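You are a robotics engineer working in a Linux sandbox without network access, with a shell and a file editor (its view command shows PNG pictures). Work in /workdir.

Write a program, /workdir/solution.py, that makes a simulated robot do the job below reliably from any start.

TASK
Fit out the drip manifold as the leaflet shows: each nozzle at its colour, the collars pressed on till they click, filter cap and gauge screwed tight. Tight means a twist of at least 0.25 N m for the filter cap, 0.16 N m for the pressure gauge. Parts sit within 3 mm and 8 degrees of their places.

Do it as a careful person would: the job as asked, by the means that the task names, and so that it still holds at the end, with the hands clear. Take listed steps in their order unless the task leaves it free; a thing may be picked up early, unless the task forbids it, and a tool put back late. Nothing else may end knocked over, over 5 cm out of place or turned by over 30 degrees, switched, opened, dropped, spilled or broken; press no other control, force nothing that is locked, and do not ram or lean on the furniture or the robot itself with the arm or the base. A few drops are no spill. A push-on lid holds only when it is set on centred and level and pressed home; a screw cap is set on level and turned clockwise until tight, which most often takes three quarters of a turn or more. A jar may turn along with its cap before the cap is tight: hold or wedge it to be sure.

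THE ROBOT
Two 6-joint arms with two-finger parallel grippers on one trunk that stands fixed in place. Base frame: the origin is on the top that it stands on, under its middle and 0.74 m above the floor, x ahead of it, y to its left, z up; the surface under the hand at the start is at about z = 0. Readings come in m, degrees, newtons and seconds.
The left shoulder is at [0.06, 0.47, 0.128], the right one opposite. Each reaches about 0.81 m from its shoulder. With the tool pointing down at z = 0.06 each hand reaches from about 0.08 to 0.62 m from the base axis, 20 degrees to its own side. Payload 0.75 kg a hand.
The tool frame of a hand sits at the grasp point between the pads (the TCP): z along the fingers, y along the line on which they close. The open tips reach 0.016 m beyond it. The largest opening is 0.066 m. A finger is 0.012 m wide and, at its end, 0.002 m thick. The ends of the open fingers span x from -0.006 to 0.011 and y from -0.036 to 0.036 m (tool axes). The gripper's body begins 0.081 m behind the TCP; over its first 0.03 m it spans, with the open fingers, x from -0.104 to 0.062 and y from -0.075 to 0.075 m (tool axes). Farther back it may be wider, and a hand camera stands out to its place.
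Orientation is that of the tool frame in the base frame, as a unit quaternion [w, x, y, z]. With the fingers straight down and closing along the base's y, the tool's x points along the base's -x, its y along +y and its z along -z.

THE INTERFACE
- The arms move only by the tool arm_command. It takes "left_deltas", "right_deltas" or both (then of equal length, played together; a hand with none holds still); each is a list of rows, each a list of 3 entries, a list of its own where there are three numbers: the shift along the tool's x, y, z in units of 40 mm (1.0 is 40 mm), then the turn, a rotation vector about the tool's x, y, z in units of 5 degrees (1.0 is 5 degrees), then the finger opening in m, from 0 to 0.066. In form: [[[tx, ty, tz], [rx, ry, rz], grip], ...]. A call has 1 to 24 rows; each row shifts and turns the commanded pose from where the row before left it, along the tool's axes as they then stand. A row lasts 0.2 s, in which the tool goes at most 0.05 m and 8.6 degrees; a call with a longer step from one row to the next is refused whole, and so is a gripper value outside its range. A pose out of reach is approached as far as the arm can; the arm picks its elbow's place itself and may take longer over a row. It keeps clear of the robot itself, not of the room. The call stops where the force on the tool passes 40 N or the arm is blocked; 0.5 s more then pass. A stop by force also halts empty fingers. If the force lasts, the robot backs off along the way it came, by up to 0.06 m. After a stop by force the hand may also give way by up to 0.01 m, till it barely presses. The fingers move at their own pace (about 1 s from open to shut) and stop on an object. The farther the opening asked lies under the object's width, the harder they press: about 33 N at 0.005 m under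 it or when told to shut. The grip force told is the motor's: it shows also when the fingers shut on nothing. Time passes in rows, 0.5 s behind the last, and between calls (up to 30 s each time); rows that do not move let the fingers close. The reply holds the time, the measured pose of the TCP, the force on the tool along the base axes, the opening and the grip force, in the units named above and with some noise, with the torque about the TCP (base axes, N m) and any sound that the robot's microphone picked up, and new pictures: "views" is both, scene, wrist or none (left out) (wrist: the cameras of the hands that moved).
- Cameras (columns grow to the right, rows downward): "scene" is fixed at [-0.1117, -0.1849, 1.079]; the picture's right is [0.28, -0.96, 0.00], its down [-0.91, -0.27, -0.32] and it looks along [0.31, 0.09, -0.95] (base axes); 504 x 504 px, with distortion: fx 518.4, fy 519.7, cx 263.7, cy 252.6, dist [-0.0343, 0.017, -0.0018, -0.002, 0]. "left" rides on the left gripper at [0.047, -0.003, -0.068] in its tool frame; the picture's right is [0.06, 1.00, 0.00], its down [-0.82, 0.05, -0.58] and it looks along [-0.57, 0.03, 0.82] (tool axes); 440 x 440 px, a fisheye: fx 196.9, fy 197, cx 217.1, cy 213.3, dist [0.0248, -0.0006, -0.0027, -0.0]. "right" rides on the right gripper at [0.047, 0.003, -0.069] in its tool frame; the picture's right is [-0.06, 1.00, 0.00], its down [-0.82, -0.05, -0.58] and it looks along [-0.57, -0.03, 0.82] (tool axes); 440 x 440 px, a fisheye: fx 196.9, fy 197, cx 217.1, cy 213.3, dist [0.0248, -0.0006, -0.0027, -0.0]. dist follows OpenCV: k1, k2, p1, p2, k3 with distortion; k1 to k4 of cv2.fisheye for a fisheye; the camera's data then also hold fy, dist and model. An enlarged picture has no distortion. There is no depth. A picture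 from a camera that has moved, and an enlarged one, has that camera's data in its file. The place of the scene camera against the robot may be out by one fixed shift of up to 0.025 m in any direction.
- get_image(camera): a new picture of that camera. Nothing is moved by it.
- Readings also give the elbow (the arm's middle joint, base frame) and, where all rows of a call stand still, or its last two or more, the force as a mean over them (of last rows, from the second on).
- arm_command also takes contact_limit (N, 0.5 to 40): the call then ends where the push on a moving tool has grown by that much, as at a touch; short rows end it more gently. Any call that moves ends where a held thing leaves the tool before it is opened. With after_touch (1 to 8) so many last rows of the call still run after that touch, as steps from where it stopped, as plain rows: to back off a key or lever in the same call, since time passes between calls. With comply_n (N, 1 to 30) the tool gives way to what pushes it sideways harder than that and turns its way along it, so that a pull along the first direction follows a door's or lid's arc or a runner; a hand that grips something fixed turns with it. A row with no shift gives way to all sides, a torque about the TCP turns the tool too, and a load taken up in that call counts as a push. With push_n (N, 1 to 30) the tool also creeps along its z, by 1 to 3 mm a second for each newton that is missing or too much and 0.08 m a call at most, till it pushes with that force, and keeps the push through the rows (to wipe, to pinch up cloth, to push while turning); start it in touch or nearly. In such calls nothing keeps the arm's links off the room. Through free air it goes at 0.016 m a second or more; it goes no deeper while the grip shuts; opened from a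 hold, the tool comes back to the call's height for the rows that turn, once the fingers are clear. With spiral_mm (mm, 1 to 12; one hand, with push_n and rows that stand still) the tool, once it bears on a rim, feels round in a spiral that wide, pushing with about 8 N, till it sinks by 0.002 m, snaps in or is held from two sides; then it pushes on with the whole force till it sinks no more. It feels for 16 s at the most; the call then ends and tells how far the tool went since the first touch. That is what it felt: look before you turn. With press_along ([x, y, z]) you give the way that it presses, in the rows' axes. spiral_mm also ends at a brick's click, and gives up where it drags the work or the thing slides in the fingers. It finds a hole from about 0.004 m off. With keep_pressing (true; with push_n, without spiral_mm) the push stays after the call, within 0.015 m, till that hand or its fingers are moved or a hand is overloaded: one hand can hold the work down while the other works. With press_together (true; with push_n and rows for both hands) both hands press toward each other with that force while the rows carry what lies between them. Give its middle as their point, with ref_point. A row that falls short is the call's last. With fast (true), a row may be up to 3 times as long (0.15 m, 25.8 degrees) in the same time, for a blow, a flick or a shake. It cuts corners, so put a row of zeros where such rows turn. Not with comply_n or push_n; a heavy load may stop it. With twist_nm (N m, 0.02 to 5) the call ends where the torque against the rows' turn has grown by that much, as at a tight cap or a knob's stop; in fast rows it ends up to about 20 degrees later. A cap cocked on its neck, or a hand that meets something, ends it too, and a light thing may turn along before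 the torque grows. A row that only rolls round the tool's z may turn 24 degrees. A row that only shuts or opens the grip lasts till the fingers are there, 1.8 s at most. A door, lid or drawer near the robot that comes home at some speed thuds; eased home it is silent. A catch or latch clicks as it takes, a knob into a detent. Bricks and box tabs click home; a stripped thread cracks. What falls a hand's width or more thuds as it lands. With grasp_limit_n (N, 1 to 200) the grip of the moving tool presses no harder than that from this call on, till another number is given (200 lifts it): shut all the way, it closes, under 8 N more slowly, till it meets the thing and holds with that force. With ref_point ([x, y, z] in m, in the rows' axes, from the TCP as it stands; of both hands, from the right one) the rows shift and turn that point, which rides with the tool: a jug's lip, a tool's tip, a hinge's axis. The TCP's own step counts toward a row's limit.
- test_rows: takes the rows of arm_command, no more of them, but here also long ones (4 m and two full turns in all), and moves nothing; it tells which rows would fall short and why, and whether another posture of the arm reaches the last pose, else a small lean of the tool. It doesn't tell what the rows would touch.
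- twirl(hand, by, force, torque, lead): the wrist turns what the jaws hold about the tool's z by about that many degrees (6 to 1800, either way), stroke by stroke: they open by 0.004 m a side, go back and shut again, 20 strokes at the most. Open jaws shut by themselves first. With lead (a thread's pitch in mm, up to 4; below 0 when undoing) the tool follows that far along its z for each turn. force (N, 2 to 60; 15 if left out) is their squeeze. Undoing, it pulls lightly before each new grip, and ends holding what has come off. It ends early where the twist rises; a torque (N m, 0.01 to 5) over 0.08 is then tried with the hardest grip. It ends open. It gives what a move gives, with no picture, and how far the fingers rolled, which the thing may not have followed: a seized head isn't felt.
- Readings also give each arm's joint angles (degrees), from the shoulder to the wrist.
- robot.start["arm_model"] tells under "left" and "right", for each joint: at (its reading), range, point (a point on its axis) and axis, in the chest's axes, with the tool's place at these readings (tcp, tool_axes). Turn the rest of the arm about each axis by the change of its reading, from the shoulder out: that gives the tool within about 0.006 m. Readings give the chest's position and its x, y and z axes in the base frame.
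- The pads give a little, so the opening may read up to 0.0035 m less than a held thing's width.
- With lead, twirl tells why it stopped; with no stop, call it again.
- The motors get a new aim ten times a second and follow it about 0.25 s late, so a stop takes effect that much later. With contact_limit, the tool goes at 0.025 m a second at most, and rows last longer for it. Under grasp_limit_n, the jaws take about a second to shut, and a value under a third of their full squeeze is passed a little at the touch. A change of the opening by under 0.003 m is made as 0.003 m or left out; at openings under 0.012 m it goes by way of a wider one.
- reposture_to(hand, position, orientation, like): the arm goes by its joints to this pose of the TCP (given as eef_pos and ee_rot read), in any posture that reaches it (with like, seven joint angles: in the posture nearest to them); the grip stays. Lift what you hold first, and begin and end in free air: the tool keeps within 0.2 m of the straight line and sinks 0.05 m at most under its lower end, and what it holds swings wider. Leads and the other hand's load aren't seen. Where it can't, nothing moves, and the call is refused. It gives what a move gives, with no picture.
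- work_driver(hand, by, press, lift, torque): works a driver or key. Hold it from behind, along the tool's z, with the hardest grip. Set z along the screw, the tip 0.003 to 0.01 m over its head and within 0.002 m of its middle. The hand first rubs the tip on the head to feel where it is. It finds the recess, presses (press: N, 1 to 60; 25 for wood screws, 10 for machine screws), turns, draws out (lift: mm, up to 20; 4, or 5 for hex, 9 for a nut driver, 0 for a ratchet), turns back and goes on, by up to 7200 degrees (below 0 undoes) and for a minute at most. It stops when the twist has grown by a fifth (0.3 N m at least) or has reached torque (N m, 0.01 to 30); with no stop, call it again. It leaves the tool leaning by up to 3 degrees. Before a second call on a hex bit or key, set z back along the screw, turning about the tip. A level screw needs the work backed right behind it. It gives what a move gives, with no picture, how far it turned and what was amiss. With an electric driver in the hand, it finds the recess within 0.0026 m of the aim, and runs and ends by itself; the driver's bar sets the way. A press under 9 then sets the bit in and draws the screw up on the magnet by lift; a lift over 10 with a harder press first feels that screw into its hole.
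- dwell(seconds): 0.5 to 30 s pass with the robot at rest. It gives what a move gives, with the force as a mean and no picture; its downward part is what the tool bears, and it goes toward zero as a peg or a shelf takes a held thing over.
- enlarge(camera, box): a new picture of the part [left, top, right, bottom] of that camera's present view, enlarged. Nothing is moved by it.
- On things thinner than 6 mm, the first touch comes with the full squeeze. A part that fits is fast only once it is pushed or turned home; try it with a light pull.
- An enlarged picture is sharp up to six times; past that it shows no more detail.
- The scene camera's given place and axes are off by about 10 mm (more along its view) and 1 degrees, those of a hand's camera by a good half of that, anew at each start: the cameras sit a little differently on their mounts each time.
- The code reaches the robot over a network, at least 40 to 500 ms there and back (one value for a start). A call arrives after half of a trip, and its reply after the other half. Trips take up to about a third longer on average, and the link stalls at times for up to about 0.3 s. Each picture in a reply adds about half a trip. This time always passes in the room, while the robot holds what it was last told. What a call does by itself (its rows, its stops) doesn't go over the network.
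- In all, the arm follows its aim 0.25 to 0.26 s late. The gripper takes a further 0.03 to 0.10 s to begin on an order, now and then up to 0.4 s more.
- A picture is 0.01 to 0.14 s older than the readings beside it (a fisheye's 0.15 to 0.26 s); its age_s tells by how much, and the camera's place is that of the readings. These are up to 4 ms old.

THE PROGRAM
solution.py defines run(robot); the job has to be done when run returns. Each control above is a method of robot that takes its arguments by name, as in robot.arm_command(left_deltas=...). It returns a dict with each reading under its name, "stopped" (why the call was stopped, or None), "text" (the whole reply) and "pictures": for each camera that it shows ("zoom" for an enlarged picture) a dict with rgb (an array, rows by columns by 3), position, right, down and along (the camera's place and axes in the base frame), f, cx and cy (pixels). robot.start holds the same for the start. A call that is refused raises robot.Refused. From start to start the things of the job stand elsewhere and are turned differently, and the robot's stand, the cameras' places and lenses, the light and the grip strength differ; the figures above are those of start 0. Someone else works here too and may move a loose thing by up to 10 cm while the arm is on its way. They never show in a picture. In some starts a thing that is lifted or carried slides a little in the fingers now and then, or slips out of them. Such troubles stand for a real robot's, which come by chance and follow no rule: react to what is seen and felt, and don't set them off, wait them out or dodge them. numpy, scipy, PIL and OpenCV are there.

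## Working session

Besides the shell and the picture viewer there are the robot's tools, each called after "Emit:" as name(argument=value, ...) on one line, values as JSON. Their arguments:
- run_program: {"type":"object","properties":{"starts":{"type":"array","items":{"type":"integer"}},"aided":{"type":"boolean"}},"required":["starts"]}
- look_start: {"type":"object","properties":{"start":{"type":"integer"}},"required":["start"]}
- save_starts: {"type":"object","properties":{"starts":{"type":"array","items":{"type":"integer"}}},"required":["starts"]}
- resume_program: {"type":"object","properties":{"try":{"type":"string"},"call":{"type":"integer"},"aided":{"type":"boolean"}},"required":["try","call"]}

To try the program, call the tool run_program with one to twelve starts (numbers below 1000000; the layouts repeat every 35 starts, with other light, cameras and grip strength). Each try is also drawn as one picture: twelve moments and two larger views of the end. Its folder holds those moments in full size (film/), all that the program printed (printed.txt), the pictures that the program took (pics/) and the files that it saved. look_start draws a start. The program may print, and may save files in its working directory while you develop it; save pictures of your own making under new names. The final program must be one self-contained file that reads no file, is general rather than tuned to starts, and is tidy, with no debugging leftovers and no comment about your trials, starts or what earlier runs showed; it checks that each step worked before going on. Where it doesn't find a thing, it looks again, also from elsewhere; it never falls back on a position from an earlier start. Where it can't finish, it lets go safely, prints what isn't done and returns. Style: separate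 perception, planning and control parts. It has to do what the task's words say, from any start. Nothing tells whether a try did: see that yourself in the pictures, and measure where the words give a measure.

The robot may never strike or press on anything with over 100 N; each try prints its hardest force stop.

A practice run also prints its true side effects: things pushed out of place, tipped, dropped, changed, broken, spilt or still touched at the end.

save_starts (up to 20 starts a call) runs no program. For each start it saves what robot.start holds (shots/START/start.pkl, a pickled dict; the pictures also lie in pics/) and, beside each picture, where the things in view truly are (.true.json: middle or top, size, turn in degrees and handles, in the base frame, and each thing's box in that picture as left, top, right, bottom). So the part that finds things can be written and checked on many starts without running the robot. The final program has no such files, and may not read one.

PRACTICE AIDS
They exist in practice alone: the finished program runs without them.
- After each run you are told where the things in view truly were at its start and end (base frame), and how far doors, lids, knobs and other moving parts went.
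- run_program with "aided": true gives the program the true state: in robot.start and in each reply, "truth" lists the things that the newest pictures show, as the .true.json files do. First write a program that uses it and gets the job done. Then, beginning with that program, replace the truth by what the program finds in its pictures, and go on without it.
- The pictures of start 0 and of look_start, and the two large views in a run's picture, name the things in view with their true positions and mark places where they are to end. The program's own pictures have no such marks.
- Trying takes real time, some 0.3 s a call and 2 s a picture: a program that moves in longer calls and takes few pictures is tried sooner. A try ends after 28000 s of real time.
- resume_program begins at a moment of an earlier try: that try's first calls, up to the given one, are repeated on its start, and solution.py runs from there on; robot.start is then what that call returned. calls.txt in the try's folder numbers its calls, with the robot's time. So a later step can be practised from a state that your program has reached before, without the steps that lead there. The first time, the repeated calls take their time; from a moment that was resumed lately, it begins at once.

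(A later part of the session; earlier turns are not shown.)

```bash
cd /workdir; cat src/f_plan.py src/f_grasp.py
```

```text
# ----------------------------------------------------------------------------
# Planning: keeping clear of things
# ----------------------------------------------------------------------------

class Solid:
    """A box about the origin of a pose, grown by a radius in its x and y."""

    def __init__(self, pose, half, radius=0.0):
        self.pose, self.half, self.radius = pose, np.array(half, float), radius


def box(frame, x, y, z):
    """A box from its spans, in mm, in a frame."""
    spans = np.array([x, y, z], float) * MM
    return Solid(frame @ Pose(spans.mean(1)), np.ptp(spans, axis=1) / 2)


def post(frame, radius, low, high):
    """A cylinder, in mm, about the z of a frame."""
    return Solid(frame @ at(z=(low + high) / 2), [0, 0, (high - low) / 2 * MM], radius * MM)


class Obstacles:
    def __init__(self, solids):
        backs = [solid.pose.inv for solid in solids]
        self.turns, self.shifts = np.array([b.R.T for b in backs]), np.array([b.p for b in backs])[:, None]
        self.halves = np.array([solid.half for solid in solids])[:, None]
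        self.radii = np.array([solid.radius for solid in solids])[:, None]

    def _distances(self, points, which):
        over = np.abs(points @ self.turns[which] + self.shifts[which]) - self.halves[which]

        def joined(a, b):
            return np.hypot(np.maximum(a, 0), np.maximum(b, 0)) + np.minimum(np.maximum(a, b), 0)
        return joined(joined(over[..., 0], over[..., 1]) - self.radii[which], over[..., 2])

    def clearance(self, balls, enough=0.04):
        """The least gap between the solids and some balls, which are rows of x, y, z and radius."""
        middle = balls[:, :3].mean(0)
        size = (np.linalg.norm(balls[:, :3] - middle, axis=1) + balls[:, 3]).max()
        near = np.flatnonzero(self._distances(middle[None], slice(None))[:, 0] < size + enough)
        return min(enough, (self._distances(balls[:, :3], near) - balls[:, 3]).min()) if len(near) else enough


def balls_along(a, b, radius):
    count = int(np.ceil(np.linalg.norm(np.subtract(b, a)) / (0.8 * radius))) + 1
    return np.c_[np.linspace(a, b, count), np.full(count, radius)]


# Behind the fingers: the rail, the wrist, the hand's camera and the housing opposite to it.
HAND_BALLS = np.vstack([balls_along((x, -68, -93), (x, 68, -93), 20) for x in (-13, 13)]
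                       + [balls_along((0, 0, -115), (0, 0, -200), 44), balls_along((52, 0, -74), (28, 0, -84), 17)]
                       + [balls_along((x, -9, z), (x, 9, z), 24) for x, z in ((-60, -112), (-86, -102), (-84, -128))]) * MM
NO_LOAD = np.zeros((0, 4))
CRUISE = 0.085                  # no loose part is as tall as this


class Body:
    """An arm as balls, with its fingers at some opening and with what it carries (balls in the tool's frame)."""

    def __init__(self, linkage, gap, load=NO_LOAD):
        self.linkage = linkage
        skin = np.vstack([finger_points(gap, side) for side in (-1, 1)])
        carriages = [balls_along((-12 * MM, y, -0.067), (12 * MM, y, -0.067), 17 * MM)
                     for y in np.array([-1, 1]) * (gap / 2 + 14 * MM)]
        self.hand = np.vstack([np.c_[skin, np.zeros(len(skin))], HAND_BALLS, load] + carriages)
        self.own_shoulder = Obstacles([post(Pose(linkage.shoulder), 90, -40, 70)])

    def clearance(self, q, obstacles):
        tool, (shoulder, _, elbow, wrist, _, _), _ = self.linkage.frames(q)
        corner = shoulder + about("z", self.linkage.sign * q[0]) @ about("y", q[1]) @ (UPPER_ARM * UP)
        links = np.vstack([balls_along(0.55 * shoulder + 0.45 * corner, corner, 0.055), balls_along(corner, elbow, 0.055),
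                           balls_along(elbow, wrist, 0.042)])
        hand = np.c_[tool(self.hand[:, :3]), self.hand[:, 3]]
        return min(obstacles.clearance(hand), obstacles.clearance(links), self.own_shoulder.clearance(hand))


def within_limits(q, spare=2 * DEG):
    return q is not None and bool(np.all((q > JOINT_LOW + spare) & (q < JOINT_HIGH - spare)))


def joint_line(linkage, a, b, step):
    """Joint angles from just after a to b, so close that no part of the hand goes much more than a step."""
    move = linkage.forward(a).step_to(linkage.forward(b))
    length = max(np.linalg.norm(move[:3]), 0.5 * np.abs(b - a)[:2].max(), 0.2 * np.abs(b - a)[2:5].max(), 0.12 * abs(b - a)[5])
    return list(np.linspace(a, b, int(np.ceil(length / step)) + 1)[1:])


def plan_route(body, start, goal, obstacles, margin=0.02):
    """Corner points, in joint angles, of a clear way from start to goal; None where none is found."""
    linkage = body.linkage
    ends = [(linkage.forward(q).p, body.clearance(q, obstacles)) for q in (start, goal)]

    def clear(a, b):
        for q in joint_line(linkage, a, b, 0.015):
            place = linkage.forward(q).p
            needed = min([margin] + [gap - 1.5 * MM + 0.15 * np.linalg.norm(place - end) for end, gap in ends])
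            if body.clearance(q, obstacles) < needed:
                return False
        return True

    def raised(q, rise, outward=0.0):
        tool = linkage.forward(q)
        lifted = linkage.inverse(tool.shifted(rise * UP + outward * unit((tool.p - linkage.shoulder) * [1, 1, 0])))
        return lifted if within_limits(lifted) and np.abs(lifted - q).max() < 1.2 else None

    def options():
        yield []
        for rise in (0.04, 0.08, 0.13):
            yield [raised((start + goal) / 2, rise)]
            for outward in (0.0, -0.04, 0.05):
                first, last = raised(start, rise, outward), raised(goal, rise, outward)
                yield from ([first], [last], [first, last])
        chance = np.random.default_rng(0)
        for _ in range(120):
            yield [raised(start + share * (goal - start), chance.uniform(0.02, 0.2), chance.uniform(-0.12, 0.12))
                   for share in np.sort(chance.uniform(0, 1, 2)) ** chance.choice([0.3, 1, 3])]

    for corners in options():
        if all(corner is not None for corner in corners):
            route = [start] + corners + [goal]
            if all(clear(a, b) for a, b in zip(route, route[1:])):
                return route
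    return None


def plan_high_route(body, start, goal, obstacles, margin):
    """A clear way that rises above any loose part, seen or not, before it goes across."""
    linkage, stops = body.linkage, [start]
    if level_distance(linkage.forward(start).p, linkage.forward(goal).p) > 0.04:
        for q in (start, goal):
            tool = linkage.forward(q)
            rise = CRUISE - (tool(body.hand[:, :3])[:, 2] - body.hand[:, 3]).min()
            lifted = linkage.inverse(tool.shifted(rise * UP))
            if rise > 0.005 and within_limits(lifted) and np.abs(lifted - q).max() < 1 and body.clearance(lifted, obstacles) > 0.008:
                stops.append(lifted)
    legs = [plan_route(body, a, b, obstacles, margin) for a, b in zip(stops, stops[1:] + [goal])]
    if any(leg is None for leg in legs):
        return plan_route(body, start, goal, obstacles, margin / 2)
    return [start] + [q for leg in legs for q in leg[1:]]


def timed(linkage, route, pace):
    """One set of joint angles for each row along a route, easing in and out; pace is metres a row."""
    dense = np.array([route[0]] + [q for a, b in zip(route, route[1:]) for q in joint_line(linkage, a, b, pace / 8)])
    rows = int(np.ceil(len(dense) / 8)) + 2
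    speed = np.minimum(1, np.minimum(np.arange(1, rows + 1) / 2.5, np.arange(rows, 0, -1) / 3.5))
    return [dense[i] for i in np.round(np.cumsum(speed) / speed.sum() * (len(dense) - 1)).astype(int)]


TABLE = box(Pose(), (-900, 1500), (-1200, 1200), (-100, 0))


def room_solids(bench):
    """The camera's pole, the arms' feet, and the wall with its rack beside the bench."""
    solids = [post(Pose(), 55, 0, 110), box(Pose(), (-300, 30), (-35, 35), (0, 900))]
    for y in (-470, 470):
        solids += [post(at(60, y), 108, 0, 14), post(at(60, y), 78, 0, 90)]
    if bench is not None:
        solids += [box(bench, (-900, 900), (-700, -540), (0, 900)), box(bench, (-900, -325), (-700, -459), (146, 384))]
    return solids


def manifold_solids(bench):
    stud, housing = bench @ at(y=STUD_Y), bench @ at(y=HOUSING_Y)
    return ([box(bench, (-54, 54), (-165, 305), (0, 17)), box(bench, (-17, 17), (-146, 315), (16, 52)),
             post(stud, 11.5, 40, 66), post(stud, 5, 60, STUD_TOP), post(housing, 27, 16, SHOULDER),
             post(housing, 21, 70, NECK_TOP)]
            + [post(bench @ at(y=y), radius, 40, top) for y in OUTLET_Y for radius, top in ((14.5, 64.7), (11.1, OUTLET_TOP))])


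def leaflet_solids(leaflet, bench):
    """The leaflet with its prop; till it has been seen, all the room where it may stand."""
    frame, half = (leaflet, 214) if leaflet is not None else (bench @ at(170, 90), 290)
    return [box(frame @ LEAFLET_LEAN, (-3, 90), (-half, half), (0, 300)), box(frame, (40, 230), (-half, half), (0, 90))]


def thing_solids(things):
    return [post(thing.pose, *bulk) for thing in things for bulk in thing.kind.bulk]


def in_sight(eye, point, solids):
    """Whether the line from an eye to a point passes all the solids."""
    return Obstacles(solids).clearance(balls_along(0.85 * eye + 0.15 * point, point, 4 * MM)) > 0


# ----------------------------------------------------------------------------
# Planning: looks, grasps and ways of setting down
# ----------------------------------------------------------------------------

YAWS = np.arange(-180, 180, 10) * DEG
LEANS = np.arange(-168, 181, 12) * DEG        # of the tool against a part's axis


def posture_cost(q, last):
    """Stretched arms and joints near their ends are less exact, and long ways take time."""
    room = np.minimum(q - JOINT_LOW, JOINT_HIGH - q)
    return (np.maximum(0, 1 - room / (15 * DEG)).sum() + 2 * max(0, 1 - q[2] / (60 * DEG)) + 0.3 * abs(q[3])
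            + 0.1 * np.abs(q - last).sum())


def slant_cost(angle):
    return (angle / (35 * DEG)) ** 2


def shun_cost(tool, shunned):
    """What has failed once is tried from another side the next time."""
    return sum(3.0 for other in shunned
               if level_distance(tool.p, other.p) < 0.03 and np.linalg.norm(tool.step_to(other)[3:]) < 35 * DEG)


def rate_poses(body, tools, obstacles, last, least):
    """The cost of working at a row of tool poses, or None where one is out of reach or too close to something."""
    joints, gap = [body.linkage.inverse(tool) for tool in tools], 1.0
    if not all(within_limits(q, 4 * DEG) for q in joints) or np.ptp(joints, axis=0).max() > 0.8:
        return None
    for q in joints:
        gap = min(gap, body.clearance(q, obstacles))
        if gap < least:
            return None
    return posture_cost(joints[0], last) + 3 * max(0, 1 - gap / 0.012) ** 2


def cheapest(options):
    """The one of least cost among (cost, ...) tuples and Nones, or None."""
    return min(filter(None, options), key=lambda option: option[0], default=None)


def plan_look(linkage, mount, sight, point, distance, obstacles, last):
    """The tool pose, as (cost, pose), for a steep view with a point at some distance on a line of sight of its camera."""
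    body, found = Body(linkage, OPEN), []
    for lean in np.array([-15, 0, 15, 30]) * DEG:
        for yaw in YAWS[::2]:
            axes = tool_axes(yaw, lean)
            way = axes @ mount.R @ sight
            tool = Pose(point - distance * way - axes @ mount.p, axes)
            cost = rate_poses(body, [tool], obstacles, last, 0.025)
            if cost is not None:
                found.append((cost + 3 * angle_between(way, -UP), tool))
    return cheapest(found)


def load_balls(kind, held):
    """A part, at a pose in the tool's frame, as balls."""
    rim = np.array([(np.cos(a), np.sin(a), 0) for a in np.arange(10) * np.pi / 5])
    points = np.vstack([rim * radius + UP * z for radius, low, high in kind.bulk for z in (low, high)]) * MM
    return np.c_[held(points), np.zeros(len(points))]


def level_frame(pose):
    """A part's frame with a level y; one that stands nearly on end is taken to do so."""
    if abs(pose.axis[2]) > np.cos(5 * DEG):
        return pose_along(pose.p, np.sign(pose.axis[2]) * UP)
    return aligned(pose, np.cross(UP, pose.axis))


def grasp_pose(kind, yaw, lean):
    """The tool's pose in a part's frame. Parts that are screwed on lie on the tool's own axis."""
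    pad = PAD * [0 if kind in SCREWED and lean == 0 else 1, 0, 1] + [0, kind.aside, -3.5 * MM * abs(np.sin(lean))]
    from_end, from_side = kind.grips
    axes = tool_axes(yaw, lean)
    height = from_side + (from_end - from_side) * np.sign(np.cos(lean)) * (1 - abs(np.sin(lean)))
    return Pose(UP * height - axes @ pad, axes)


class Grasp:
    """The tool's pose in a part's level frame, the fingers' opening, and how far back they are clear of the part."""

    def __init__(self, pose, opening, back):
        self.pose, self.opening, self.back = pose, opening, back


def plan_grasp(linkage, thing, lean, obstacles, last, shunned):
    """The best grasp with a given lean, as (cost, Grasp), or None."""
    kind, frame, found = thing.kind, level_frame(thing.pose), []
    for spare in (0.014, 0.008):
        opening = min(kind.width + spare, OPEN)
        body = Body(linkage, opening)
        for yaw in YAWS:
            pose = grasp_pose(kind, yaw, lean)
            tool = frame @ pose
            if abs(tool.R[2, 1]) > 0.2 or tool.axis[2] > -0.3:
                continue
            back = TIP - pose.inv(kind.skin)[:, 2].min() + 0.008
            row = [tool, tool @ Pose(-back / 2 * UP), tool @ Pose(-(back + 0.015) * UP), tool.shifted(0.03 * UP)]
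            cost = rate_poses(body, row, obstacles, last, 1.2 * MM)
            if cost is not None:
                cost += slant_cost(angle_between(tool.axis, -UP)) + 6 * abs(tool.R[2, 1]) + shun_cost(tool, shunned)
                found.append((cost + 80 * (0.014 - spare), Grasp(pose, opening, back)))
    return cheapest(found)


class Goal:
    """Where a part may be put: any of some poses, come at from a rise above. For a screw the wrist needs room to turn."""

    def __init__(self, poses, rise, winding=False):
        self.poses, self.rise, self.winding = poses, rise, winding
        self.tilt = angle_between(poses[0].axis, UP)


def seat_goal(seat, bench):
    place = seat.pose(bench, seat.landing)
    return Goal([place @ Pose(R=about("z", yaw)) for yaw in YAWS], seat.gates[0] - seat.landing + 0.026, seat.twist is not None)


def table_goal(kind, spot, rest, headings=YAWS, drop=0.0):
    tilt, height = rest
    poses = [kind.resting(spot + UP * (height + drop), tilt, heading) for heading in headings]
    return Goal(poses + [pose @ Pose(R=about("z", np.pi)) for pose in poses if tilt], 0.025)


def plan_placing(linkage, kind, held, goal, obstacles, last, shunned=()):
    """The best of a goal's poses for a held part, as (cost, pose), or None."""
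    body, found = Body(linkage, min(kind.width + 0.008, OPEN)), []
    for pose in goal.poses:
        tool = pose @ held.inv
        if abs(tool.R[2, 1]) > 0.25:
            continue
        row = [tool, tool.shifted(goal.rise / 2 * UP), tool.shifted((goal.rise + 0.01) * UP)]
        cost = rate_poses(body, row, obstacles, last, 0.8 * MM)
        if cost is not None and not (goal.winding and linkage.sign * linkage.inverse(tool)[5] > 0):
            found.append((cost + slant_cost(angle_between(tool.axis, -UP)) + shun_cost(tool, shunned), pose))
    return cheapest(found)


def plan_move(linkage, thing, goal, here, there, last, shunned):
    """The best grasp that lets a thing be taken among the obstacles here and put at a goal among those there."""
    def least(lean):
        return slant_cost(thing.tilt - abs(lean)) + slant_cost(goal.tilt - abs(lean))

    best = None
    for lean in [0.0] if goal.winding else sorted(LEANS, key=least):
        if max(abs(thing.tilt - abs(lean)), abs(goal.tilt - abs(lean))) > 86 * DEG or best and least(lean) + 1.5 > best[0]:
            continue
        grasp = plan_grasp(linkage, thing, lean, here, last, shunned)
        placing = grasp and plan_placing(linkage, thing.kind, grasp_pose(thing.kind, 0, lean).inv, goal, there, last)
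        if placing:
            best = cheapest([best, (grasp[0] + placing[0], grasp[1])])
    return best
```

```bash
cd /workdir; cat src/g_servo.py src/h_job.py
```

```text
# ----------------------------------------------------------------------------
# Control: driving the arms
# ----------------------------------------------------------------------------

SEATED = 3.5 * MM               # a part that is held up no higher than this over its place has arrived


class Setback(Exception):
    """A step did not go as planned; the job goes on with a fresh look."""


class Link:
    """The connection to the robot; it keeps the newest readings and counts the clicks that were heard."""

    def __init__(self, robot):
        self.robot = robot
        self.readings = robot.start
        self.clicks = 0

    def call(self, name, **arguments):
        try:
            reply = getattr(self.robot, name)(**arguments)
        except self.robot.Refused as refusal:
            raise Setback(f"the robot refused a call ({refusal})") from refusal
        if "left_eef_pos" in reply:
            self.readings = reply
        self.clicks += any(sound in str(reply.get("heard")) for sound in ("snap", "click"))
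        if reply.get("heard") or reply.get("stopped"): note("!!", reply.get("heard"), str(reply.get("stopped"))[:110])  #DEV
        return reply


class Arm:
    """One arm, driven in true joint angles, with the sag and the friction of its joints made up for."""

    SAG = np.array([0, -0.13, -0.09, -0.35, -0.3, 0]) * DEG              # per N m of weight
    FRICTION = np.array([0.1, 0.2, 0.03, 0.04, 0.05, 0.2]) * DEG
    FRICTION_PER_LOAD = np.array([0, 0.055, 0.05, 0.1, 0.1, 0]) * DEG
    YIELD = 0.7                                         # the share of a press that arrives at the fingers
    NUDGE = np.array([0, 0, 0, 0, 0, 1.5]) * DEG       # the robot takes up a small correction only along with a larger step

    def __init__(self, link, side):
        self.link, self.side = link, side
        self.nominal = Linkage(side, link.robot.start)
        self.linkage = Linkage(side, link.robot.start)          # with its foot where it truly is
        self.offsets = np.zeros(6)                  # true joint angles less the read ones
        self.lens = View(link.robot.start["pictures"][side])
        self.told_mount = self.read_tool().inv @ self.lens.pose
        self.mount = self.told_mount                # the camera in the tool's frame
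        self.opening = OPEN
        self.aim = None
        self.guess_aim(sagged=True)

    def reading(self, name):
        return np.array(self.link.readings[f"{self.side}_{name}"], float)

    def read_tool(self):
        w, x, y, z = self.reading("ee_rot")
        return Pose(self.reading("eef_pos"), Rotation.from_quat([x, y, z, w]).as_matrix())

    def rough_joints(self):
        return np.delete(self.reading("joint angles"), 2) * DEG

    def read_joints(self, q=None, tool=None):
        """The read joint angles, made finer with the read pose of the tool."""
        if q is None:
            q, tool = self.rough_joints(), self.read_tool()
        weights = np.repeat([1 / (0.06 * MM), 1 / (0.04 * DEG)], 3)
        slope = np.vstack([self.linkage.jacobian(q) * weights[:, None], np.eye(6) / (0.06 * DEG)])
        miss = np.r_[self.nominal.forward(q).step_to(tool) * weights, np.zeros(6)]
        return q + np.linalg.lstsq(slope, miss, rcond=None)[0]

    @property
    def joints(self):
        return self.read_joints() + self.offsets

    @property
    def tool(self):
        return self.linkage.forward(self.joints)

    @property
    def gap(self):
        return float(self.reading("finger_gap"))

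    def look(self, box=None):
        """A picture from this hand's camera, enlarged to a box if one is given, placed as truly as is known."""
        if box is None:
            view = View(self.link.call("get_image", camera=self.side)["pictures"][self.side])
        else:
            box = np.clip(np.round(box), 0, len(self.lens.rgb)).astype(int).tolist()
            view = View(self.link.call("enlarge", camera=self.side, box=box)["pictures"]["zoom"])
        view.told, view.joints, view.gap = view.pose, self.rough_joints(), self.gap
        return self.place(view)

    def look_at(self, points, radius):
        """An enlarged picture of all that lies within a radius of some points."""
        lens = self.lens.placed(self.tool @ self.mount)
        points = np.atleast_2d(points)
        pixels, sizes = lens.project(points), np.array([[radius * lens.scale_at(point)] for point in points])
        low, high = (pixels - sizes).min(0), (pixels + sizes).max(0)
        middle, half = np.clip((low + high) / 2, 45, len(lens.rgb) - 45), np.clip(np.max(high - low) / 2, 36, 130)
        return self.look(np.r_[middle - half, middle + half])

    def place(self, view):
        view.joints = self.read_joints(view.joints, view.told @ self.told_mount.inv)
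        view.tool = self.linkage.forward(view.joints + self.offsets)
        view.pose = view.tool @ self.mount
        hide_fingers(view, self.mount)
        return view

    def guess_aim(self, sagged):
        """Takes up the commanded pose afresh after the robot has changed it by itself."""
        q = self.read_joints()
        self.aim = q + self.SAG * self.linkage.weight(q) * (1.0 if sagged else 0.6)

    def _aim_for(self, q, way, load=0.0):
        weight = self.linkage.weight(q) + load
        friction = self.FRICTION + self.FRICTION_PER_LOAD * np.abs(weight)
        return q - self.offsets + self.SAG * weight + way * friction

    def _send(self, aims, **options):
        """Plays commanded joint angles, one set a row, and returns the last reply."""
        poses, fine = [self.linkage.forward(self.aim)], []
        for aim in aims:
            before = fine[-1] if fine else self.aim
            step = poses[-1].step_to(self.linkage.forward(aim))
            parts = int(np.ceil(max(np.linalg.norm(step[:3]) / 0.046, np.linalg.norm(step[3:]) / (8 * DEG), 1)))
            for part in range(1, parts + 1):
                fine.append(before + (aim - before) * part / parts)
                poses.append(self.linkage.forward(fine[-1]))
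        steps = [a.inv @ b for a, b in zip(poses, poses[1:])]
        rows = [[(s.p / 0.04).tolist(), (turn_vector(s.R) / (5 * DEG)).tolist(), self.opening] for s in steps]
        for first in range(0, len(rows), 24):
            reply = self.link.call("arm_command", **{f"{self.side}_deltas": rows[first:first + 24]}, **options)
            self.aim = fine[min(first + 24, len(fine)) - 1]
            if reply["stopped"]:
                self.guess_aim(sagged=False)
                break
        return reply

    def drive(self, path, learn=True, **options):
        """Follows true joint angles, one set a row, and comes to rest. Returns why it was stopped, if it was."""
        start = self.joints
        way, turned_at, aims = np.zeros(6), start.copy(), []
        for before, q in zip([start] + list(path), path):
            if not aims:
                way = np.sign(path[min(3, len(path) - 1)] - start) * (np.abs(np.array(path) - start).max(0) > 0.025 * DEG)
            reverses = (q - before) * way < -0.01 * DEG
            way, turned_at = np.where(reverses, -way, way), np.where(reverses, before, turned_at)
            aims.append(self._aim_for(q, way))
        last = aims[-1]
        aims[-1] = last - self.NUDGE * (way[5] or 1)
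        aims += [last] * 3 + [self._aim_for(path[-1], 0.2 * way)]
        stopped = self._send(aims, **options)["stopped"]
        if learn and not stopped:
            self._learn(path[-1], way)
        return stopped

    def _learn(self, target, way):
        """What a moved joint has missed is taken as an error in the idea of its command."""
        moved = (way != 0) & (np.arange(6) < 5)
        self.aim = self.aim + 0.7 * moved * np.clip(self.joints - target, -1.5 * DEG, 1.5 * DEG)

    def line_to(self, target, pace=0.03):
        """Joint angles along the straight way to a tool pose, eased at both ends; pace is metres a row."""
        here = self.tool
        step = here.step_to(target)
        rows = int(np.ceil(1.5 * max(np.linalg.norm(step[:3]), 0.25 * np.linalg.norm(step[3:])) / pace)) + 1
        shares = 0.5 - 0.5 * np.cos(np.pi * np.arange(1, rows + 1) / rows)
        path = [self.linkage.inverse(here.nudged(share * step)) for share in shares]
        if any(q is None for q in path):
            raise Setback("a straight move is out of reach")
        return list(np.unwrap([self.joints] + path, axis=0)[1:])

    def miss(self, target, point=PAD):
        """How far a point that rides with the tool is from where the target pose would have it."""
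        return target(point) - self.tool(point)

    def trimmed(self, q, target, point):
        """Joint angles in which the wrist, having the least friction, takes up the point's sideways miss."""
        tool, centres, axes = self.linkage.frames(q)
        slope = np.cross(axes[3:5], tool(point) - centres[3:5]).T[:2]
        bend = np.linalg.solve(slope.T @ slope + 0.02 ** 2 * np.eye(2), slope.T @ (target(point) - tool(point))[:2])
        return q + np.r_[0, 0, 0, bend * (np.abs(bend) > 0.04 * DEG), 0]

    def go(self, target, pace=0.015):
        """Goes straight to a tool pose through free air."""
        stopped = self.drive(self.line_to(target, pace))
        if stopped:
            raise Setback(stopped)

    def centre(self, target, point=PAD, tolerance=0.5 * MM):
        """Brings a point that rides with the tool straight over or under its place in the target pose."""
        for _ in range(6):
            miss = np.linalg.norm(self.miss(target, point)[:2])
            if miss < tolerance:
                break
            if miss > 3 * MM or angle_between(self.tool.axis, target.axis) > 1.2 * DEG:
                self.go(target)
            else:
                self.drive([self.trimmed(self.joints, target, point)])

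    def advance(self, shift, target=None, point=PAD, **options):
        """A short, slow step; with a target, the point is kept over its place in that pose."""
        start, end = self.joints, self.line_to(self.tool.shifted(shift))[-1]
        if target is not None:
            end = self.trimmed(end, target, point)
        rows = int(np.linalg.norm(shift) / (3 * MM)) + 2
        return self.drive(list(np.linspace(start, end, rows + 1)[1:]), **options)

    def sink(self, target, gates, point=PAD):
        """Lowers a point that rides with the tool to its place in a target pose, centring it over each gate's height.

        Where the hand is held up on the way, it feels round for the opening. Returns the height that is left.
        """
        floor = target(point)[2]
        for gate in gates:
            above = target.shifted((gate + 0.006 - floor) * UP)
            self.go(above, 0.008)
            self.centre(above, point, 0.5 * MM if gate == gates[-1] else 1 * MM)
        height, free, slow = -self.miss(target, point)[2], self.reading("wrist_force")[2], 0
        circles = [1.2 * MM, 2 * MM, 1.6 * MM, 2.6 * MM]
        trace = []  #DEV
        while height > 0.8 * MM and slow < 3:
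            step = min(0.004 if floor + height > gates[-1] - 0.006 else 0.007, height + 0.5 * MM)
            stopped = self.advance(-step * UP, target, point, learn=floor + height - step > gates[-1])
            before, height = height, -self.miss(target, point)[2]
            trace.append(f"{height / MM:.1f}({np.hypot(*self.miss(target, point)[:2]) / MM:.1f},{self.reading('wrist_force')[2] - free:.0f})")  #DEV
            if stopped or before - height < 0.3 * step:
                slow += 3 if stopped or self.reading("wrist_force")[2] - free > 5 else 1
            while slow >= 2 and height > SEATED and circles and self.holding:
                self.stir(target, point, circles.pop(0))
                before, height = height, -self.miss(target, point)[2]
                trace.append(f"o{height / MM:.1f}({np.hypot(*self.miss(target, point)[:2]) / MM:.1f},{self.reading('wrist_force')[2] - free:.0f})")  #DEV
                slow *= before - height < 1.2 * MM
        note("sink", " ".join(trace))  #DEV
        return height

    def stir(self, target, point, radius):
        """Moves a point that rides with the tool in a circle round its place, bearing down lightly."""
        low = self.line_to(self.tool.shifted(-2.5 * MM * UP))[-1]
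        circle = [target.shifted(radius * about("z", angle)[0]) for angle in np.arange(15) * np.pi / 6]
        self.drive([self.trimmed(low, place, point) for place in circle + [target]], learn=False)

    def press(self, force, point, give=2 * MM):
        """Presses a point that rides with the tool straight down with about this force, and eases off again."""
        start, end = self.joints, self.line_to(self.tool.shifted(-give * UP))[-1]
        tool, centres, axes = self.linkage.frames(start)
        load = np.cross(axes, tool(point) - centres) @ (force / self.YIELD * UP)
        way = np.sign(end - start) * [0, 1, 1, 0, 1, 0]
        shares = np.r_[np.linspace(0, 1, int(force / 4) + 3), 1, 1]
        reply = self._send([self._aim_for(start + share * (end - start), way, share * load) for share in shares])
        note("press", force, self.reading("wrist_force"), self.tool(point) / MM)  #DEV
        self._send([self._aim_for(self.joints, 0 * way, share * load) for share in (0.5, 0.15, 0.05) if not reply["stopped"] or share < 0.1])

    @property
    def roll_angle(self):
        """The wrist's roll, counted clockwise as seen along the fingers."""
        return self.linkage.sign * self.read_joints()[5]

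    def roll(self, angle, pace=23 * DEG, **options):
        """Rolls the hand about its own axis, by at most pace a row. Returns why it was stopped, if it was."""
        count = int(abs(angle) / pace) + 1
        row = [[0, 0, 0], [0, 0, float(angle / count / (5 * DEG))], self.opening]
        for first in range(0, count, 24):
            stopped = self.link.call("arm_command", **{f"{self.side}_deltas": [row] * min(24, count - first)}, **options)["stopped"]
            if stopped:
                break
        self.aim = self.aim + np.r_[np.zeros(5), self.linkage.sign * angle]
        if stopped:
            self.guess_aim(sagged=False)
        return stopped

    def set_fingers(self, opening, force=200):
        """Opens or shuts the fingers and waits till they stand."""
        self.opening = float(np.clip(opening, 0, OPEN))
        for _ in range(4):
            before = self.gap
            self._send([self.aim] * 2, grasp_limit_n=force)
            if abs(self.gap - before) < 0.3 * MM or abs(self.gap - self.opening) < 1 * MM:
                break

    @property
    def holding(self):
        return self.opening == 0 and self.gap > 1.2 * MM

    def grips(self, kind):
        """Whether the fingers have shut on something as wide as a part is where it is meant to be held."""
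        return self.holding and -0.006 < self.gap - kind.width < 0.004


# ----------------------------------------------------------------------------
# The cell: two arms at a bench, and what is known to stand on it
# ----------------------------------------------------------------------------

WIDE = (122, 40, 312, 200)          # the part of a hand's picture that the fingers leave free
SIGHT = (217, 125)                  # a pixel in the middle of that part

# Where the left hand looks at the manifold from, in its frame: x, y, z in mm, then yaw, lean and roll in degrees.
SIGHTING_POSES = [(0, 60, 175, -60, 20, 0), (30, 200, 190, -100, 0, 0), (-40, 110, 160, -20, 25, 20),
                  (40, 130, 165, -125, -10, -20), (-30, 230, 200, -80, -20, 15), (20, 150, 165, 30, -10, 0),
                  (-10, 100, 145, -50, 0, -15), (-30, 170, 200, -55, 15, 32)]

# The points of the table that a first and a second search look at, in the manifold's frame.
FIRST_SEARCH = [(-150, -80), (150, -80), (150, -340), (-130, -320), (-150, 200), (130, 200), (150, 460), (-150, 460)]
SECOND_SEARCH = [(0, 50), (0, -130), (-220, -20), (-200, -240), (-30, -420), (90, -230), (240, -260), (200, -450),
                 (0, 230), (110, 90), (-220, 130), (-230, 340), (-60, 380), (0, 560), (200, 380), (220, 540)]


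class Cell:
    def __init__(self, robot):
        self.link = Link(robot)
        self.arms = (Arm(self.link, "left"), Arm(self.link, "right"))
        self.active = None                  # the arm that is at work; the other one is parked
        self.bench = self.leaflet = self.block = None       # the frames of the manifold, the leaflet and the nozzle block
        self.block_support = 0.27           # what a fit has to beat to be taken for the block
        self.loose, self.fitted = [], []
        self.ring_board = []                # the room round the ring's holder, where nothing is to be set down

    # What is in the way

    def furniture(self):
        return room_solids(self.bench) + ([] if self.bench is None else leaflet_solids(self.leaflet, self.bench))

    def holders(self):
        return (([] if self.bench is None else manifold_solids(self.bench))
                + ([] if self.block is None else [box(self.block, (-62, 62), (-45, 45), (0, BLOCK_TOP))]))

    def obstacles(self, arm, without=()):
        other = self.arms[arm is self.arms[0]]
        tool, (_, _, elbow, wrist, _, _), _ = other.linkage.frames(other.linkage.inverse(self.parking(other)))
        parked = [post(tool, 110, -210, -55), post(tool, 60, -60, 20), post(pose_along(elbow, wrist - elbow), 50, -30, 330)]
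        things = [thing for thing in self.loose + self.fitted if thing not in without]
        return Obstacles([TABLE] + parked + self.furniture() + self.holders() + thing_solids(things))

    def blockers(self, point, without=None):
        """The shapes, with their poses, that may hide something at a point."""
        near = [thing for thing in self.loose + self.fitted if level_distance(thing.middle, point) < 0.12]
        return [(MANIFOLD, self.bench)] * bool(abs(self.bench.inv(point)[0]) < 0.13) + shapes(near, without)

    def floors(self, point):
        """The heights on which a part at a point may rest."""
        near = Obstacles(self.holders()).clearance(np.array([[*point[:2], 0.008, 0.0]])) < 0.015
        return [0.0, PLATE * MM] if near else [0.0]

    def free_spots(self, near):
        """Some bare places on the table, those nearest to a point first."""
        obstacles = Obstacles(self.furniture() + self.holders() + thing_solids(self.loose) + self.ring_board)
        grid = [self.bench(at(x, y).p) for x in range(-200, 200, 20) for y in range(-400, 500, 20)]
        found = []
        for spot in sorted(grid, key=lambda spot: level_distance(spot, near)):
            if (len(found) < 4 and all(level_distance(spot, other) > 0.09 for other in found)
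                    and obstacles.clearance(np.array([[*spot[:2], 0.01, 0.0]]), 0.08) > 0.072):
                found.append(spot)
        return found

    # Getting about

    @staticmethod
    def parking(arm):
        return Pose(arm.nominal.shoulder * [1, 1, 0] + [0.33, 0, 0.26], tool_axes(0))

    def travel(self, arm, tool, margin=0.02, opening=None, load=NO_LOAD):
        """Takes a hand to a pose by a clear way, after parking the other one, and sets the fingers as it goes."""
        if self.active not in (None, arm):
            self.park(self.active)
        self.active = arm
        goal = arm.linkage.inverse(tool)
        if not within_limits(goal):
            raise Setback("a pose is out of reach")
        body = Body(arm.linkage, max(arm.gap, opening or 0), load)
        route = plan_high_route(body, arm.joints, goal, self.obstacles(arm), margin)
        if route is None:
            raise Setback("no clear way was found")
        arm.opening = opening or arm.opening
        stopped = arm.drive(timed(arm.linkage, route, 0.03 if len(load) else 0.04))
        if stopped:
            raise Setback(stopped)

    def lift(self, arm):
        """Takes a hand a little way straight up, unless that would bring the arm against the furniture."""
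        above = arm.tool.shifted(0.03 * UP)
        joints = arm.linkage.inverse(above)
        if within_limits(joints) and Body(arm.linkage, arm.gap).clearance(joints, Obstacles(self.furniture())) > 0:
            arm.go(above, 0.008)

    def park(self, arm):
        self.travel(arm, self.parking(arm), opening=OPEN)
        self.active = None

    def face(self, point, distance):
        """Brings a hand's camera over a point and returns that arm, or None where neither gets there."""
        options = []
        for arm in self.arms:
            look = plan_look(arm.linkage, arm.mount, arm.lens.rays(SIGHT), point, distance, self.obstacles(arm), arm.joints)
            options.append(look and (look[0] + 0.7 * (arm is not self.active), look[1], arm))
        if cheapest(options) is None:
            return None
        _, tool, arm = cheapest(options)
        self.travel(arm, tool, 0.03, OPEN)
        return arm

    # Finding the manifold

    def calibrate(self):
        """Finds the manifold, and by it and by the fingers how the arms truly stand. Returns the label's colours."""
        looks, fingers = [], {}
        for arm in self.arms:
            self.park(arm)
        for arm in self.arms:
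            own = self.sight_manifold(arm)
            steps = [arm.told_mount.step_to(look.read.inv @ look.wide.told) for look in own]
            arm.told_mount = arm.told_mount.nudged(np.mean(steps, axis=0))
            fingers[arm] = find_mount([look.wide for look in own] + [arm.look((117, 130, 317, 330))], arm.told_mount)
            arm.mount = fingers[arm].pose.inv
            looks += own
        self.adjust(self.arms, looks, fingers)
        for look in looks:
            look.fit(self.bench)
        misfits = self.adjust(self.arms, looks, fingers)
        note("calibrated", self.bench.p / MM, len(misfits), misfits.max(), [fit.support for fit in fingers.values()])  #DEV
        if np.median(misfits) > 2.5:
            raise Setback("the pictures of the manifold do not agree")
        self.leaflet = find_leaflet([look.wide for look in looks], self.bench)
        return label_colours([look.close for look in looks], self.bench)

    def sight_manifold(self, arm):
        """Looks for the manifold with one hand, and then at it from many sides."""
        side, looks = -arm.linkage.sign, []
        for x, y, z in ((0.3, 0.03, 0.21), (0.3, 0.15, 0.28), (0.22, 0.05, 0.25), (0.38, 0.1, 0.27)):
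            self.travel(arm, Pose([x, side * (y + 0.08 * (side < 0)), z], tool_axes(0, 0, side * 15 * DEG)), 0.04)
            looks.append(Sighting(arm, self.bench))
            if looks[-1].seen is not None:
                break
        else:
            raise Setback("the manifold was not found")
        self.bench = self.bench or looks[-1].wide.pose @ looks[-1].seen
        self.adjust([arm], looks, {})
        for x, y, z, yaw, lean, roll in SIGHTING_POSES:
            tool = self.bench @ Pose(at(x, y if side > 0 else 90 - y, z).p, tool_axes(side * yaw * DEG, lean * DEG, side * roll * DEG))
            if within_limits(arm.linkage.inverse(tool)):
                self.travel(arm, tool, 0.04)
                looks.append(Sighting(arm, self.bench))
        return looks

    def adjust(self, arms, looks, fingers):
        sightings = [(look.arm, look.arm.place(look.wide).joints, look.seen) for look in looks if look.seen is not None]
        self.bench, misfits = calibrate(arms, sightings, fingers, self.bench)
        for look in looks:
            look.arm.place(look.wide)
            look.arm.place(look.close)
        return misfits

    # Finding the parts

    def missing(self, seats):
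        """The kinds and colours of which fewer parts are known to lie about than these seats need."""
        lack = Counter((seat.kind, seat.colour) for seat in seats) - Counter((thing.kind, thing.colour) for thing in self.loose)
        return sorted(lack, key=lambda item: KINDS.index(item[0]))

    def search(self, seats, points, thorough):
        """Looks at one point after another till a part is known for each seat."""
        for point in points:
            if self.missing(seats):
                arm = self.face(point, 0.25 if thorough else 0.31)
                if arm is not None:
                    self.scan(arm, seats, point, thorough)

    def on_table(self, places):
        return [self.bench(at(x, y).p) for x, y in places]

    def scan(self, arm, seats, centre, thorough):
        """Takes a wide picture, and a close one of each patch of colour in it that no known thing accounts for."""
        above = from_above(arm.look())
        eye = above.pose.p
        if not self.fitted:
            block = find_block(above)
            if block.support > self.block_support:
                self.block, self.block_support = block.pose, block.support
        for kind, colour in self.missing(seats):
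            found = [spot for name in kind.tints_of(colour)[:1 + thorough] for spot in spots(above, kind, name)]
            for strength, pixel in sorted(found, key=lambda spot: -spot[0])[:40]:
                point = above.at_height(pixel, kind.rests[0][1])
                known = self.furniture() + thing_solids(self.loose + self.fitted)
                if not thorough:
                    known += [box(self.bench, (-53, -28), (-141, 141), (0, 17))] if kind is NOZZLE else self.holders()
                if (level_distance(point, centre) < 0.23 and (thorough or strength > 1.3) and (kind, colour) in self.missing(seats)
                        and in_sight(eye, above.at_height(pixel, min(point[2], PLATE * MM)), known)):
                    close = arm.look_at(point, kind.size + 0.025)
                    self.add(recognise(close, kind, colour, eye, point, self.floors(point), self.blockers(point)))

    def add(self, thing):
        """Takes a newly seen part on the list, unless it is where another thing is known to be."""
        if thing is not None and Obstacles(thing_solids(self.loose + self.fitted) + manifold_solids(self.bench)
                                           + self.furniture()).clearance(np.r_[thing.middle, 0][None]) > 2 * MM:
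            self.loose.append(thing)
            if thing.kind is RING and not self.ring_board:
                self.ring_board = [post(Pose(thing.middle * [1, 1, 0]), 90, 0, 30)]


class Sighting:
    """A wide and a close picture from one hand, and the manifold's pose in the camera's frame if they show it."""

    def __init__(self, arm, bench):
        self.arm, self.read = arm, arm.read_tool()
        self.wide, self.close = arm.look(), arm.look(WIDE)
        self.seen = None
        self.fit(bench)

    def fit(self, bench):
        fit = find_manifold(self.wide, self.close, bench)
        self.seen = fit and self.wide.pose.inv @ fit.pose
```

```bash
cd /workdir; cat tools/u6.py; cat tools/al.py; cat src/dev.py; cat src/x_t.py; cat tools/sub.py; grep -n "PAD\b\|^TIP\|^OPEN" src/a_geom.py src/c_kin.py src/b_vision.py
```

```text
exec(open('al.py').read())
R,c,steps=state('027_start10',401,411); arm=c.arms[1]; F=Fitter(c,steps)
th=min(c.loose,key=lambda t:level_distance(t.middle,[.202,-.414,0])); c.loose.remove(th)
held=aligned(arm.tool.inv@th.pose.shifted(.03*UP),[0,1,0]); seat=steps[4][5]; goal=seat_goal(seat,c.bench)
pl=plan_placing(arm.linkage,NOZZLE,held,goal,c.obstacles(arm),arm.joints); tool=(pl[1]@held.inv).shifted(goal.rise*UP)
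b=Body(arm.linkage,arm.gap,load_balls(NOZZLE,held)); O=c.obstacles(arm); g=arm.linkage.inverse(tool)
print(arm.joints/DEG,g/DEG,b.clearance(arm.joints,O),b.clearance(g,O))
for rise in (0,.02,.04,.08):
  print(rise,[ (lambda q:None if q is None else round(b.clearance(q,O)/MM))(arm.linkage.inverse(arm.tool.shifted(rise*UP+o*unit((arm.tool.p-arm.linkage.shoulder)*[1,1,0])))) for o in (0,.02,.05,.1)])
t=time.time(); print(plan_high_route(b,arm.joints,g,O,.02) is not None,time.time()-t)
print([round(b.clearance(q,O)/MM) for q in joint_line(arm.linkage,arm.joints,g,.015)])
t=time.time(); [b.clearance(g,O) for _ in range(200)]; print((time.time()-t)/200)
R,c,steps=state('027_start11',93); arm=c.arms[0]; F=Fitter(c,steps); print(c.active.side,arm.joints/DEG,Body(arm.linkage,OPEN).clearance(arm.joints,c.obstacles(arm)),c.block.p)
th,seat,goal,(_,gr,arm)=F.choose(steps[0]); tool=level_frame(th.pose)@gr.pose@Pose(-(gr.back+.015)*UP); g=arm.linkage.inverse(tool); b=Body(arm.linkage,OPEN); O=c.obstacles(arm)
print(g/DEG,b.clearance(g,O),Body(arm.linkage,gr.opening).clearance(g,O),[round(b.clearance(q,O)/MM) for q in joint_line(arm.linkage,arm.joints,g,.015)])
import json,pickle,glob,sys,os,time
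exec(open('/workdir/tools/core.py').read())
for _f in 'c_kin d_models e_calib e_parts f_plan f_grasp g_servo h_job i_steps dev'.split():
    if os.path.exists(f'/workdir/src/{_f}.py'): exec(compile(open(f'/workdir/src/{_f}.py').read(),f'/workdir/src/{_f}.py','exec'))
class Run:
    """views of a run, placed by its final calibration"""
    def __init__(s,run):
        s.dir=glob.glob(f'/workdir/runs/{run}')[0]; s.log=L=pickle.load(open(s.dir+'/log.pkl','rb')); s.extra=X=pickle.load(open(s.dir+'/extra.pkl','rb'))
        st=dict(L[0][2]); st['pictures']={c:load(f'{s.dir}/pics/000_{c}') for c in ('left','right') if os.path.exists(f'{s.dir}/pics/000_{c}.png')}
        for c in ('left','right'):
            if c not in st['pictures']: st['pictures'][c]=load(f'/workdir/shots/0/pics/000_{c}')
        s.cell=Cell(type('r',(),{'start':st,'Refused':Exception})); s.bench=s.cell.bench=Pose(*X['bench']); s.arms={a.side:a for a in s.cell.arms}
        for h,(o,m,t,*sh) in X['arms'].items(): a=s.arms[h]; a.linkage.shoulder=(sh or [a.nominal.shoulder])[0]; a.offsets,a.mount,a.told_mount=o,Pose(*m),Pose(*t)
        fs=sorted((f for f in glob.glob(s.dir+'/pics/*.png') if '/000_' not in f),key=lambda f:int(os.path.basename(f).split('_')[0])); fs=fs[len(fs)-sum(len(d['pictures']) for n,k,d in L[1:]):]; s.pics=[]; last=L[0][2]; i=0; s.truth=L[0][2].get('truth')
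        for j,(n,k,d) in enumerate(L[1:],1):
            if 'left_eef_pos' in d: last=d
            for c in d['pictures']:
                if i<len(fs): s.pics.append(dict(file=fs[i],hand=k.get('camera',c),read=last,call=j,truth=d.get('truth'),zoom=c=='zoom')); i+=1
    def view(s,i):
        p=s.pics[i]; v=View(load(p['file']))
        if p['hand']=='scene': return v
        a=s.arms[p['hand']]; a.link.readings=p['read']; v.told,v.joints,v.gap=v.pose,a.rough_joints(),a.gap; v.hand=p['hand']
        return a.place(v)
    def after(s,key,zoom=True): return [i for i,p in enumerate(s.pics) if p['call']>=s.extra[key] and p['zoom']==zoom and p['hand']!='scene']
def show(v,items,scale=1,text='',gain=1.3): return overlay(v,[(S,v.pose.inv@P) for S,P in items],scale,text,gain)
def state(run,call,at_call=None):
    """cell and steps at a handle_one of a run, with the readings of at_call"""
    R=Run(run); X=R.extra['states'][call]; c=R.cell; Q=lambda p:p and Pose(*p)
    c.bench,c.leaflet,c.block=Q(X['bench']),Q(X['leaflet']),Q(X['block'])
    c.loose,c.fitted=([Thing(KINDS[k],Q(p),col) for k,p,col in X[n]] for n in('loose','fitted'))
    c.link.readings=[d for n,k,d in R.log[:(at_call or call)+1] if 'left_eef_pos' in d][-1]; c.active=R.arms.get(X['active'])
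    steps=leaflet_steps(R.extra['colours'])
    for s in sum(steps,[]): s.thing=next((t for t in c.fitted if t.kind is s.kind and abs(c.bench.inv(t.pose.p)[1]-s.y*MM)<.01),None)
    return R,c,steps


# ---------------- development only ----------------
import pickle, time, traceback
np.set_printoptions(precision=2,suppress=True,linewidth=250)
TRACE=[]; RB=[None]
def note(*a):
    rb=RB[0]; f=lambda x: f'{x:.2f}' if isinstance(x,(float,np.floating)) else str([round(float(y),2) for y in x]) if isinstance(x,list) and x and isinstance(x[0],float) else str(x)
    line=(f'[{len(rb.log)-1}] ' if rb else '')+' '.join(f(x) for x in a); TRACE.append(line)
    if rb is None: _print(line)
_print=print
def print(*a,**k):
    if RB[0] is None: return _print(*a,**k)
    note('>>',*a)
    if not str(a[0]).startswith('Fitted'): _print(f'[{len(RB[0].log)-1}]',str(a[0])[:130])
def snapshot(cell):
    P=lambda p:p and (p.p,p.R); T=lambda L:[(KINDS.index(t.kind),P(t.pose),t.colour) for t in L]
    return dict(bench=P(cell.bench),leaflet=P(cell.leaflet),block=P(cell.block),loose=T(cell.loose),fitted=T(cell.fitted),active=cell.active and cell.active.side,
                arms={a.side:(a.offsets,P(a.mount),P(a.told_mount),a.linkage.shoulder) for a in cell.arms},aims={a.side:(a.aim,a.opening) for a in cell.arms})
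def survey_note(cell,steps):
    note('survey',len(cell.loose),'missing',[(k.name,c) for k,c in cell.missing(sum(steps,[]))],''.join(s.colour[0] for s in steps[4]),'block',cell.block is not None,'leaflet',cell.leaflet is not None)
    if RB[0]: RB[0].extra['colours']=[s.colour for s in steps[4]]
class Log:
    def __init__(s,robot): s.r=robot; s.log=[]; s.start=robot.start; s.Refused=robot.Refused; s.extra={'states':{}}; s.add('start',{},robot.start)
    def add(s,n,k,r):
        d={a:b for a,b in r.items() if a!='pictures'}
        d['pictures']={c:{a:b for a,b in p.items() if a!='rgb'} for c,p in (r.get('pictures') or {}).items()}
        s.log.append((n,k,d))
    def __getattr__(s,n):
        def f(**k):
            r=getattr(s.r,n)(**k); s.add(n,k,r); return r
        return f
CELL=[None]; _init=Cell.__init__; _one=Fitter.handle_one; _run=run
def _cell_init(s,robot): _init(s,robot); CELL[0]=s
def _handle(s,seats):
    if RB[0]: RB[0].extra['states'][len(RB[0].log)-1]=snapshot(s.cell)
    return _one(s,seats)
Cell.__init__=_cell_init; Fitter.handle_one=_handle
def logged(robot,body):
    rb=RB[0]=Log(robot); t=time.process_time()
    try: body(rb)
    except Exception: note(traceback.format_exc()); _print(traceback.format_exc()[-500:])
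    finally:
        if CELL[0] is not None and CELL[0].bench is not None: rb.extra.update(snapshot(CELL[0]))
        note('cpu',time.process_time()-t)
        pickle.dump(rb.log,open('log.pkl','wb')); pickle.dump(rb.extra,open('extra.pkl','wb')); open('trace.txt','w').write('\n'.join(TRACE)+'\n')
def run(robot): logged(robot,_run)
def restore(rb,run,call):
    """cell and steps as they were at the start of a handle_one of an earlier run"""
    d='/workdir/runs/'+run; L=pickle.load(open(d+'/log.pkl','rb')); E=pickle.load(open(d+'/extra.pkl','rb')); X=E['states'][call]; Q=lambda p:p and Pose(*p)
    pics={h:dict(L[0][2]['pictures'][h],rgb=np.zeros((440,440,3),np.uint8)) for h in('left','right')}
    rb.start={**L[0][2],**rb.start,'pictures':pics}; rb.log=[]; rb.add('start',{},rb.start); rb.extra['colours']=E['colours']
    c=Cell(rb); c.bench,c.leaflet,c.block=Q(X['bench']),Q(X['leaflet']),Q(X['block'])
    c.link.call('dwell',seconds=0.5)
    c.loose,c.fitted=([Thing(KINDS[k],Q(p),col) for k,p,col in X[n]] for n in('loose','fitted'))
    for a in c.arms:
        o,m,t,a.linkage.shoulder=X['arms'][a.side]; a.offsets,a.mount,a.told_mount=o,Q(m),Q(t); a.aim,a.opening=X['aims'][a.side]
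        if a.side==X['active']: c.active=a
    steps=leaflet_steps(E['colours'])
    for s in sum(steps,[]): s.thing=next((t for t in c.fitted if t.kind is s.kind and abs(c.bench.inv(t.pose.p)[1]-s.y*MM)<.01),None)
    return c,steps


def _t(rb):
    cell,steps=restore(rb,'023_start0',504)
    F=Fitter(cell,steps); F.work(); cell.park(cell.active)
    print([s.name for s in F.next_seats()])
def run(robot): logged(robot,_t)
def sub(f,a,b,n=1):
    p='/workdir/src/'+f; s=open(p).read(); assert s.count(a)>=1,(f,a); assert n!=1 or s.count(a)==1,(f,a,s.count(a)); open(p,'w').write(s.replace(a,b))
src/c_kin.py:6:OPEN = 0.066
src/c_kin.py:7:TIP = 0.0164                    # the fingertips, beyond the TCP
src/c_kin.py:8:PAD = np.array([0.0032, 0.0, TIP])      # midway between the fingertips
```

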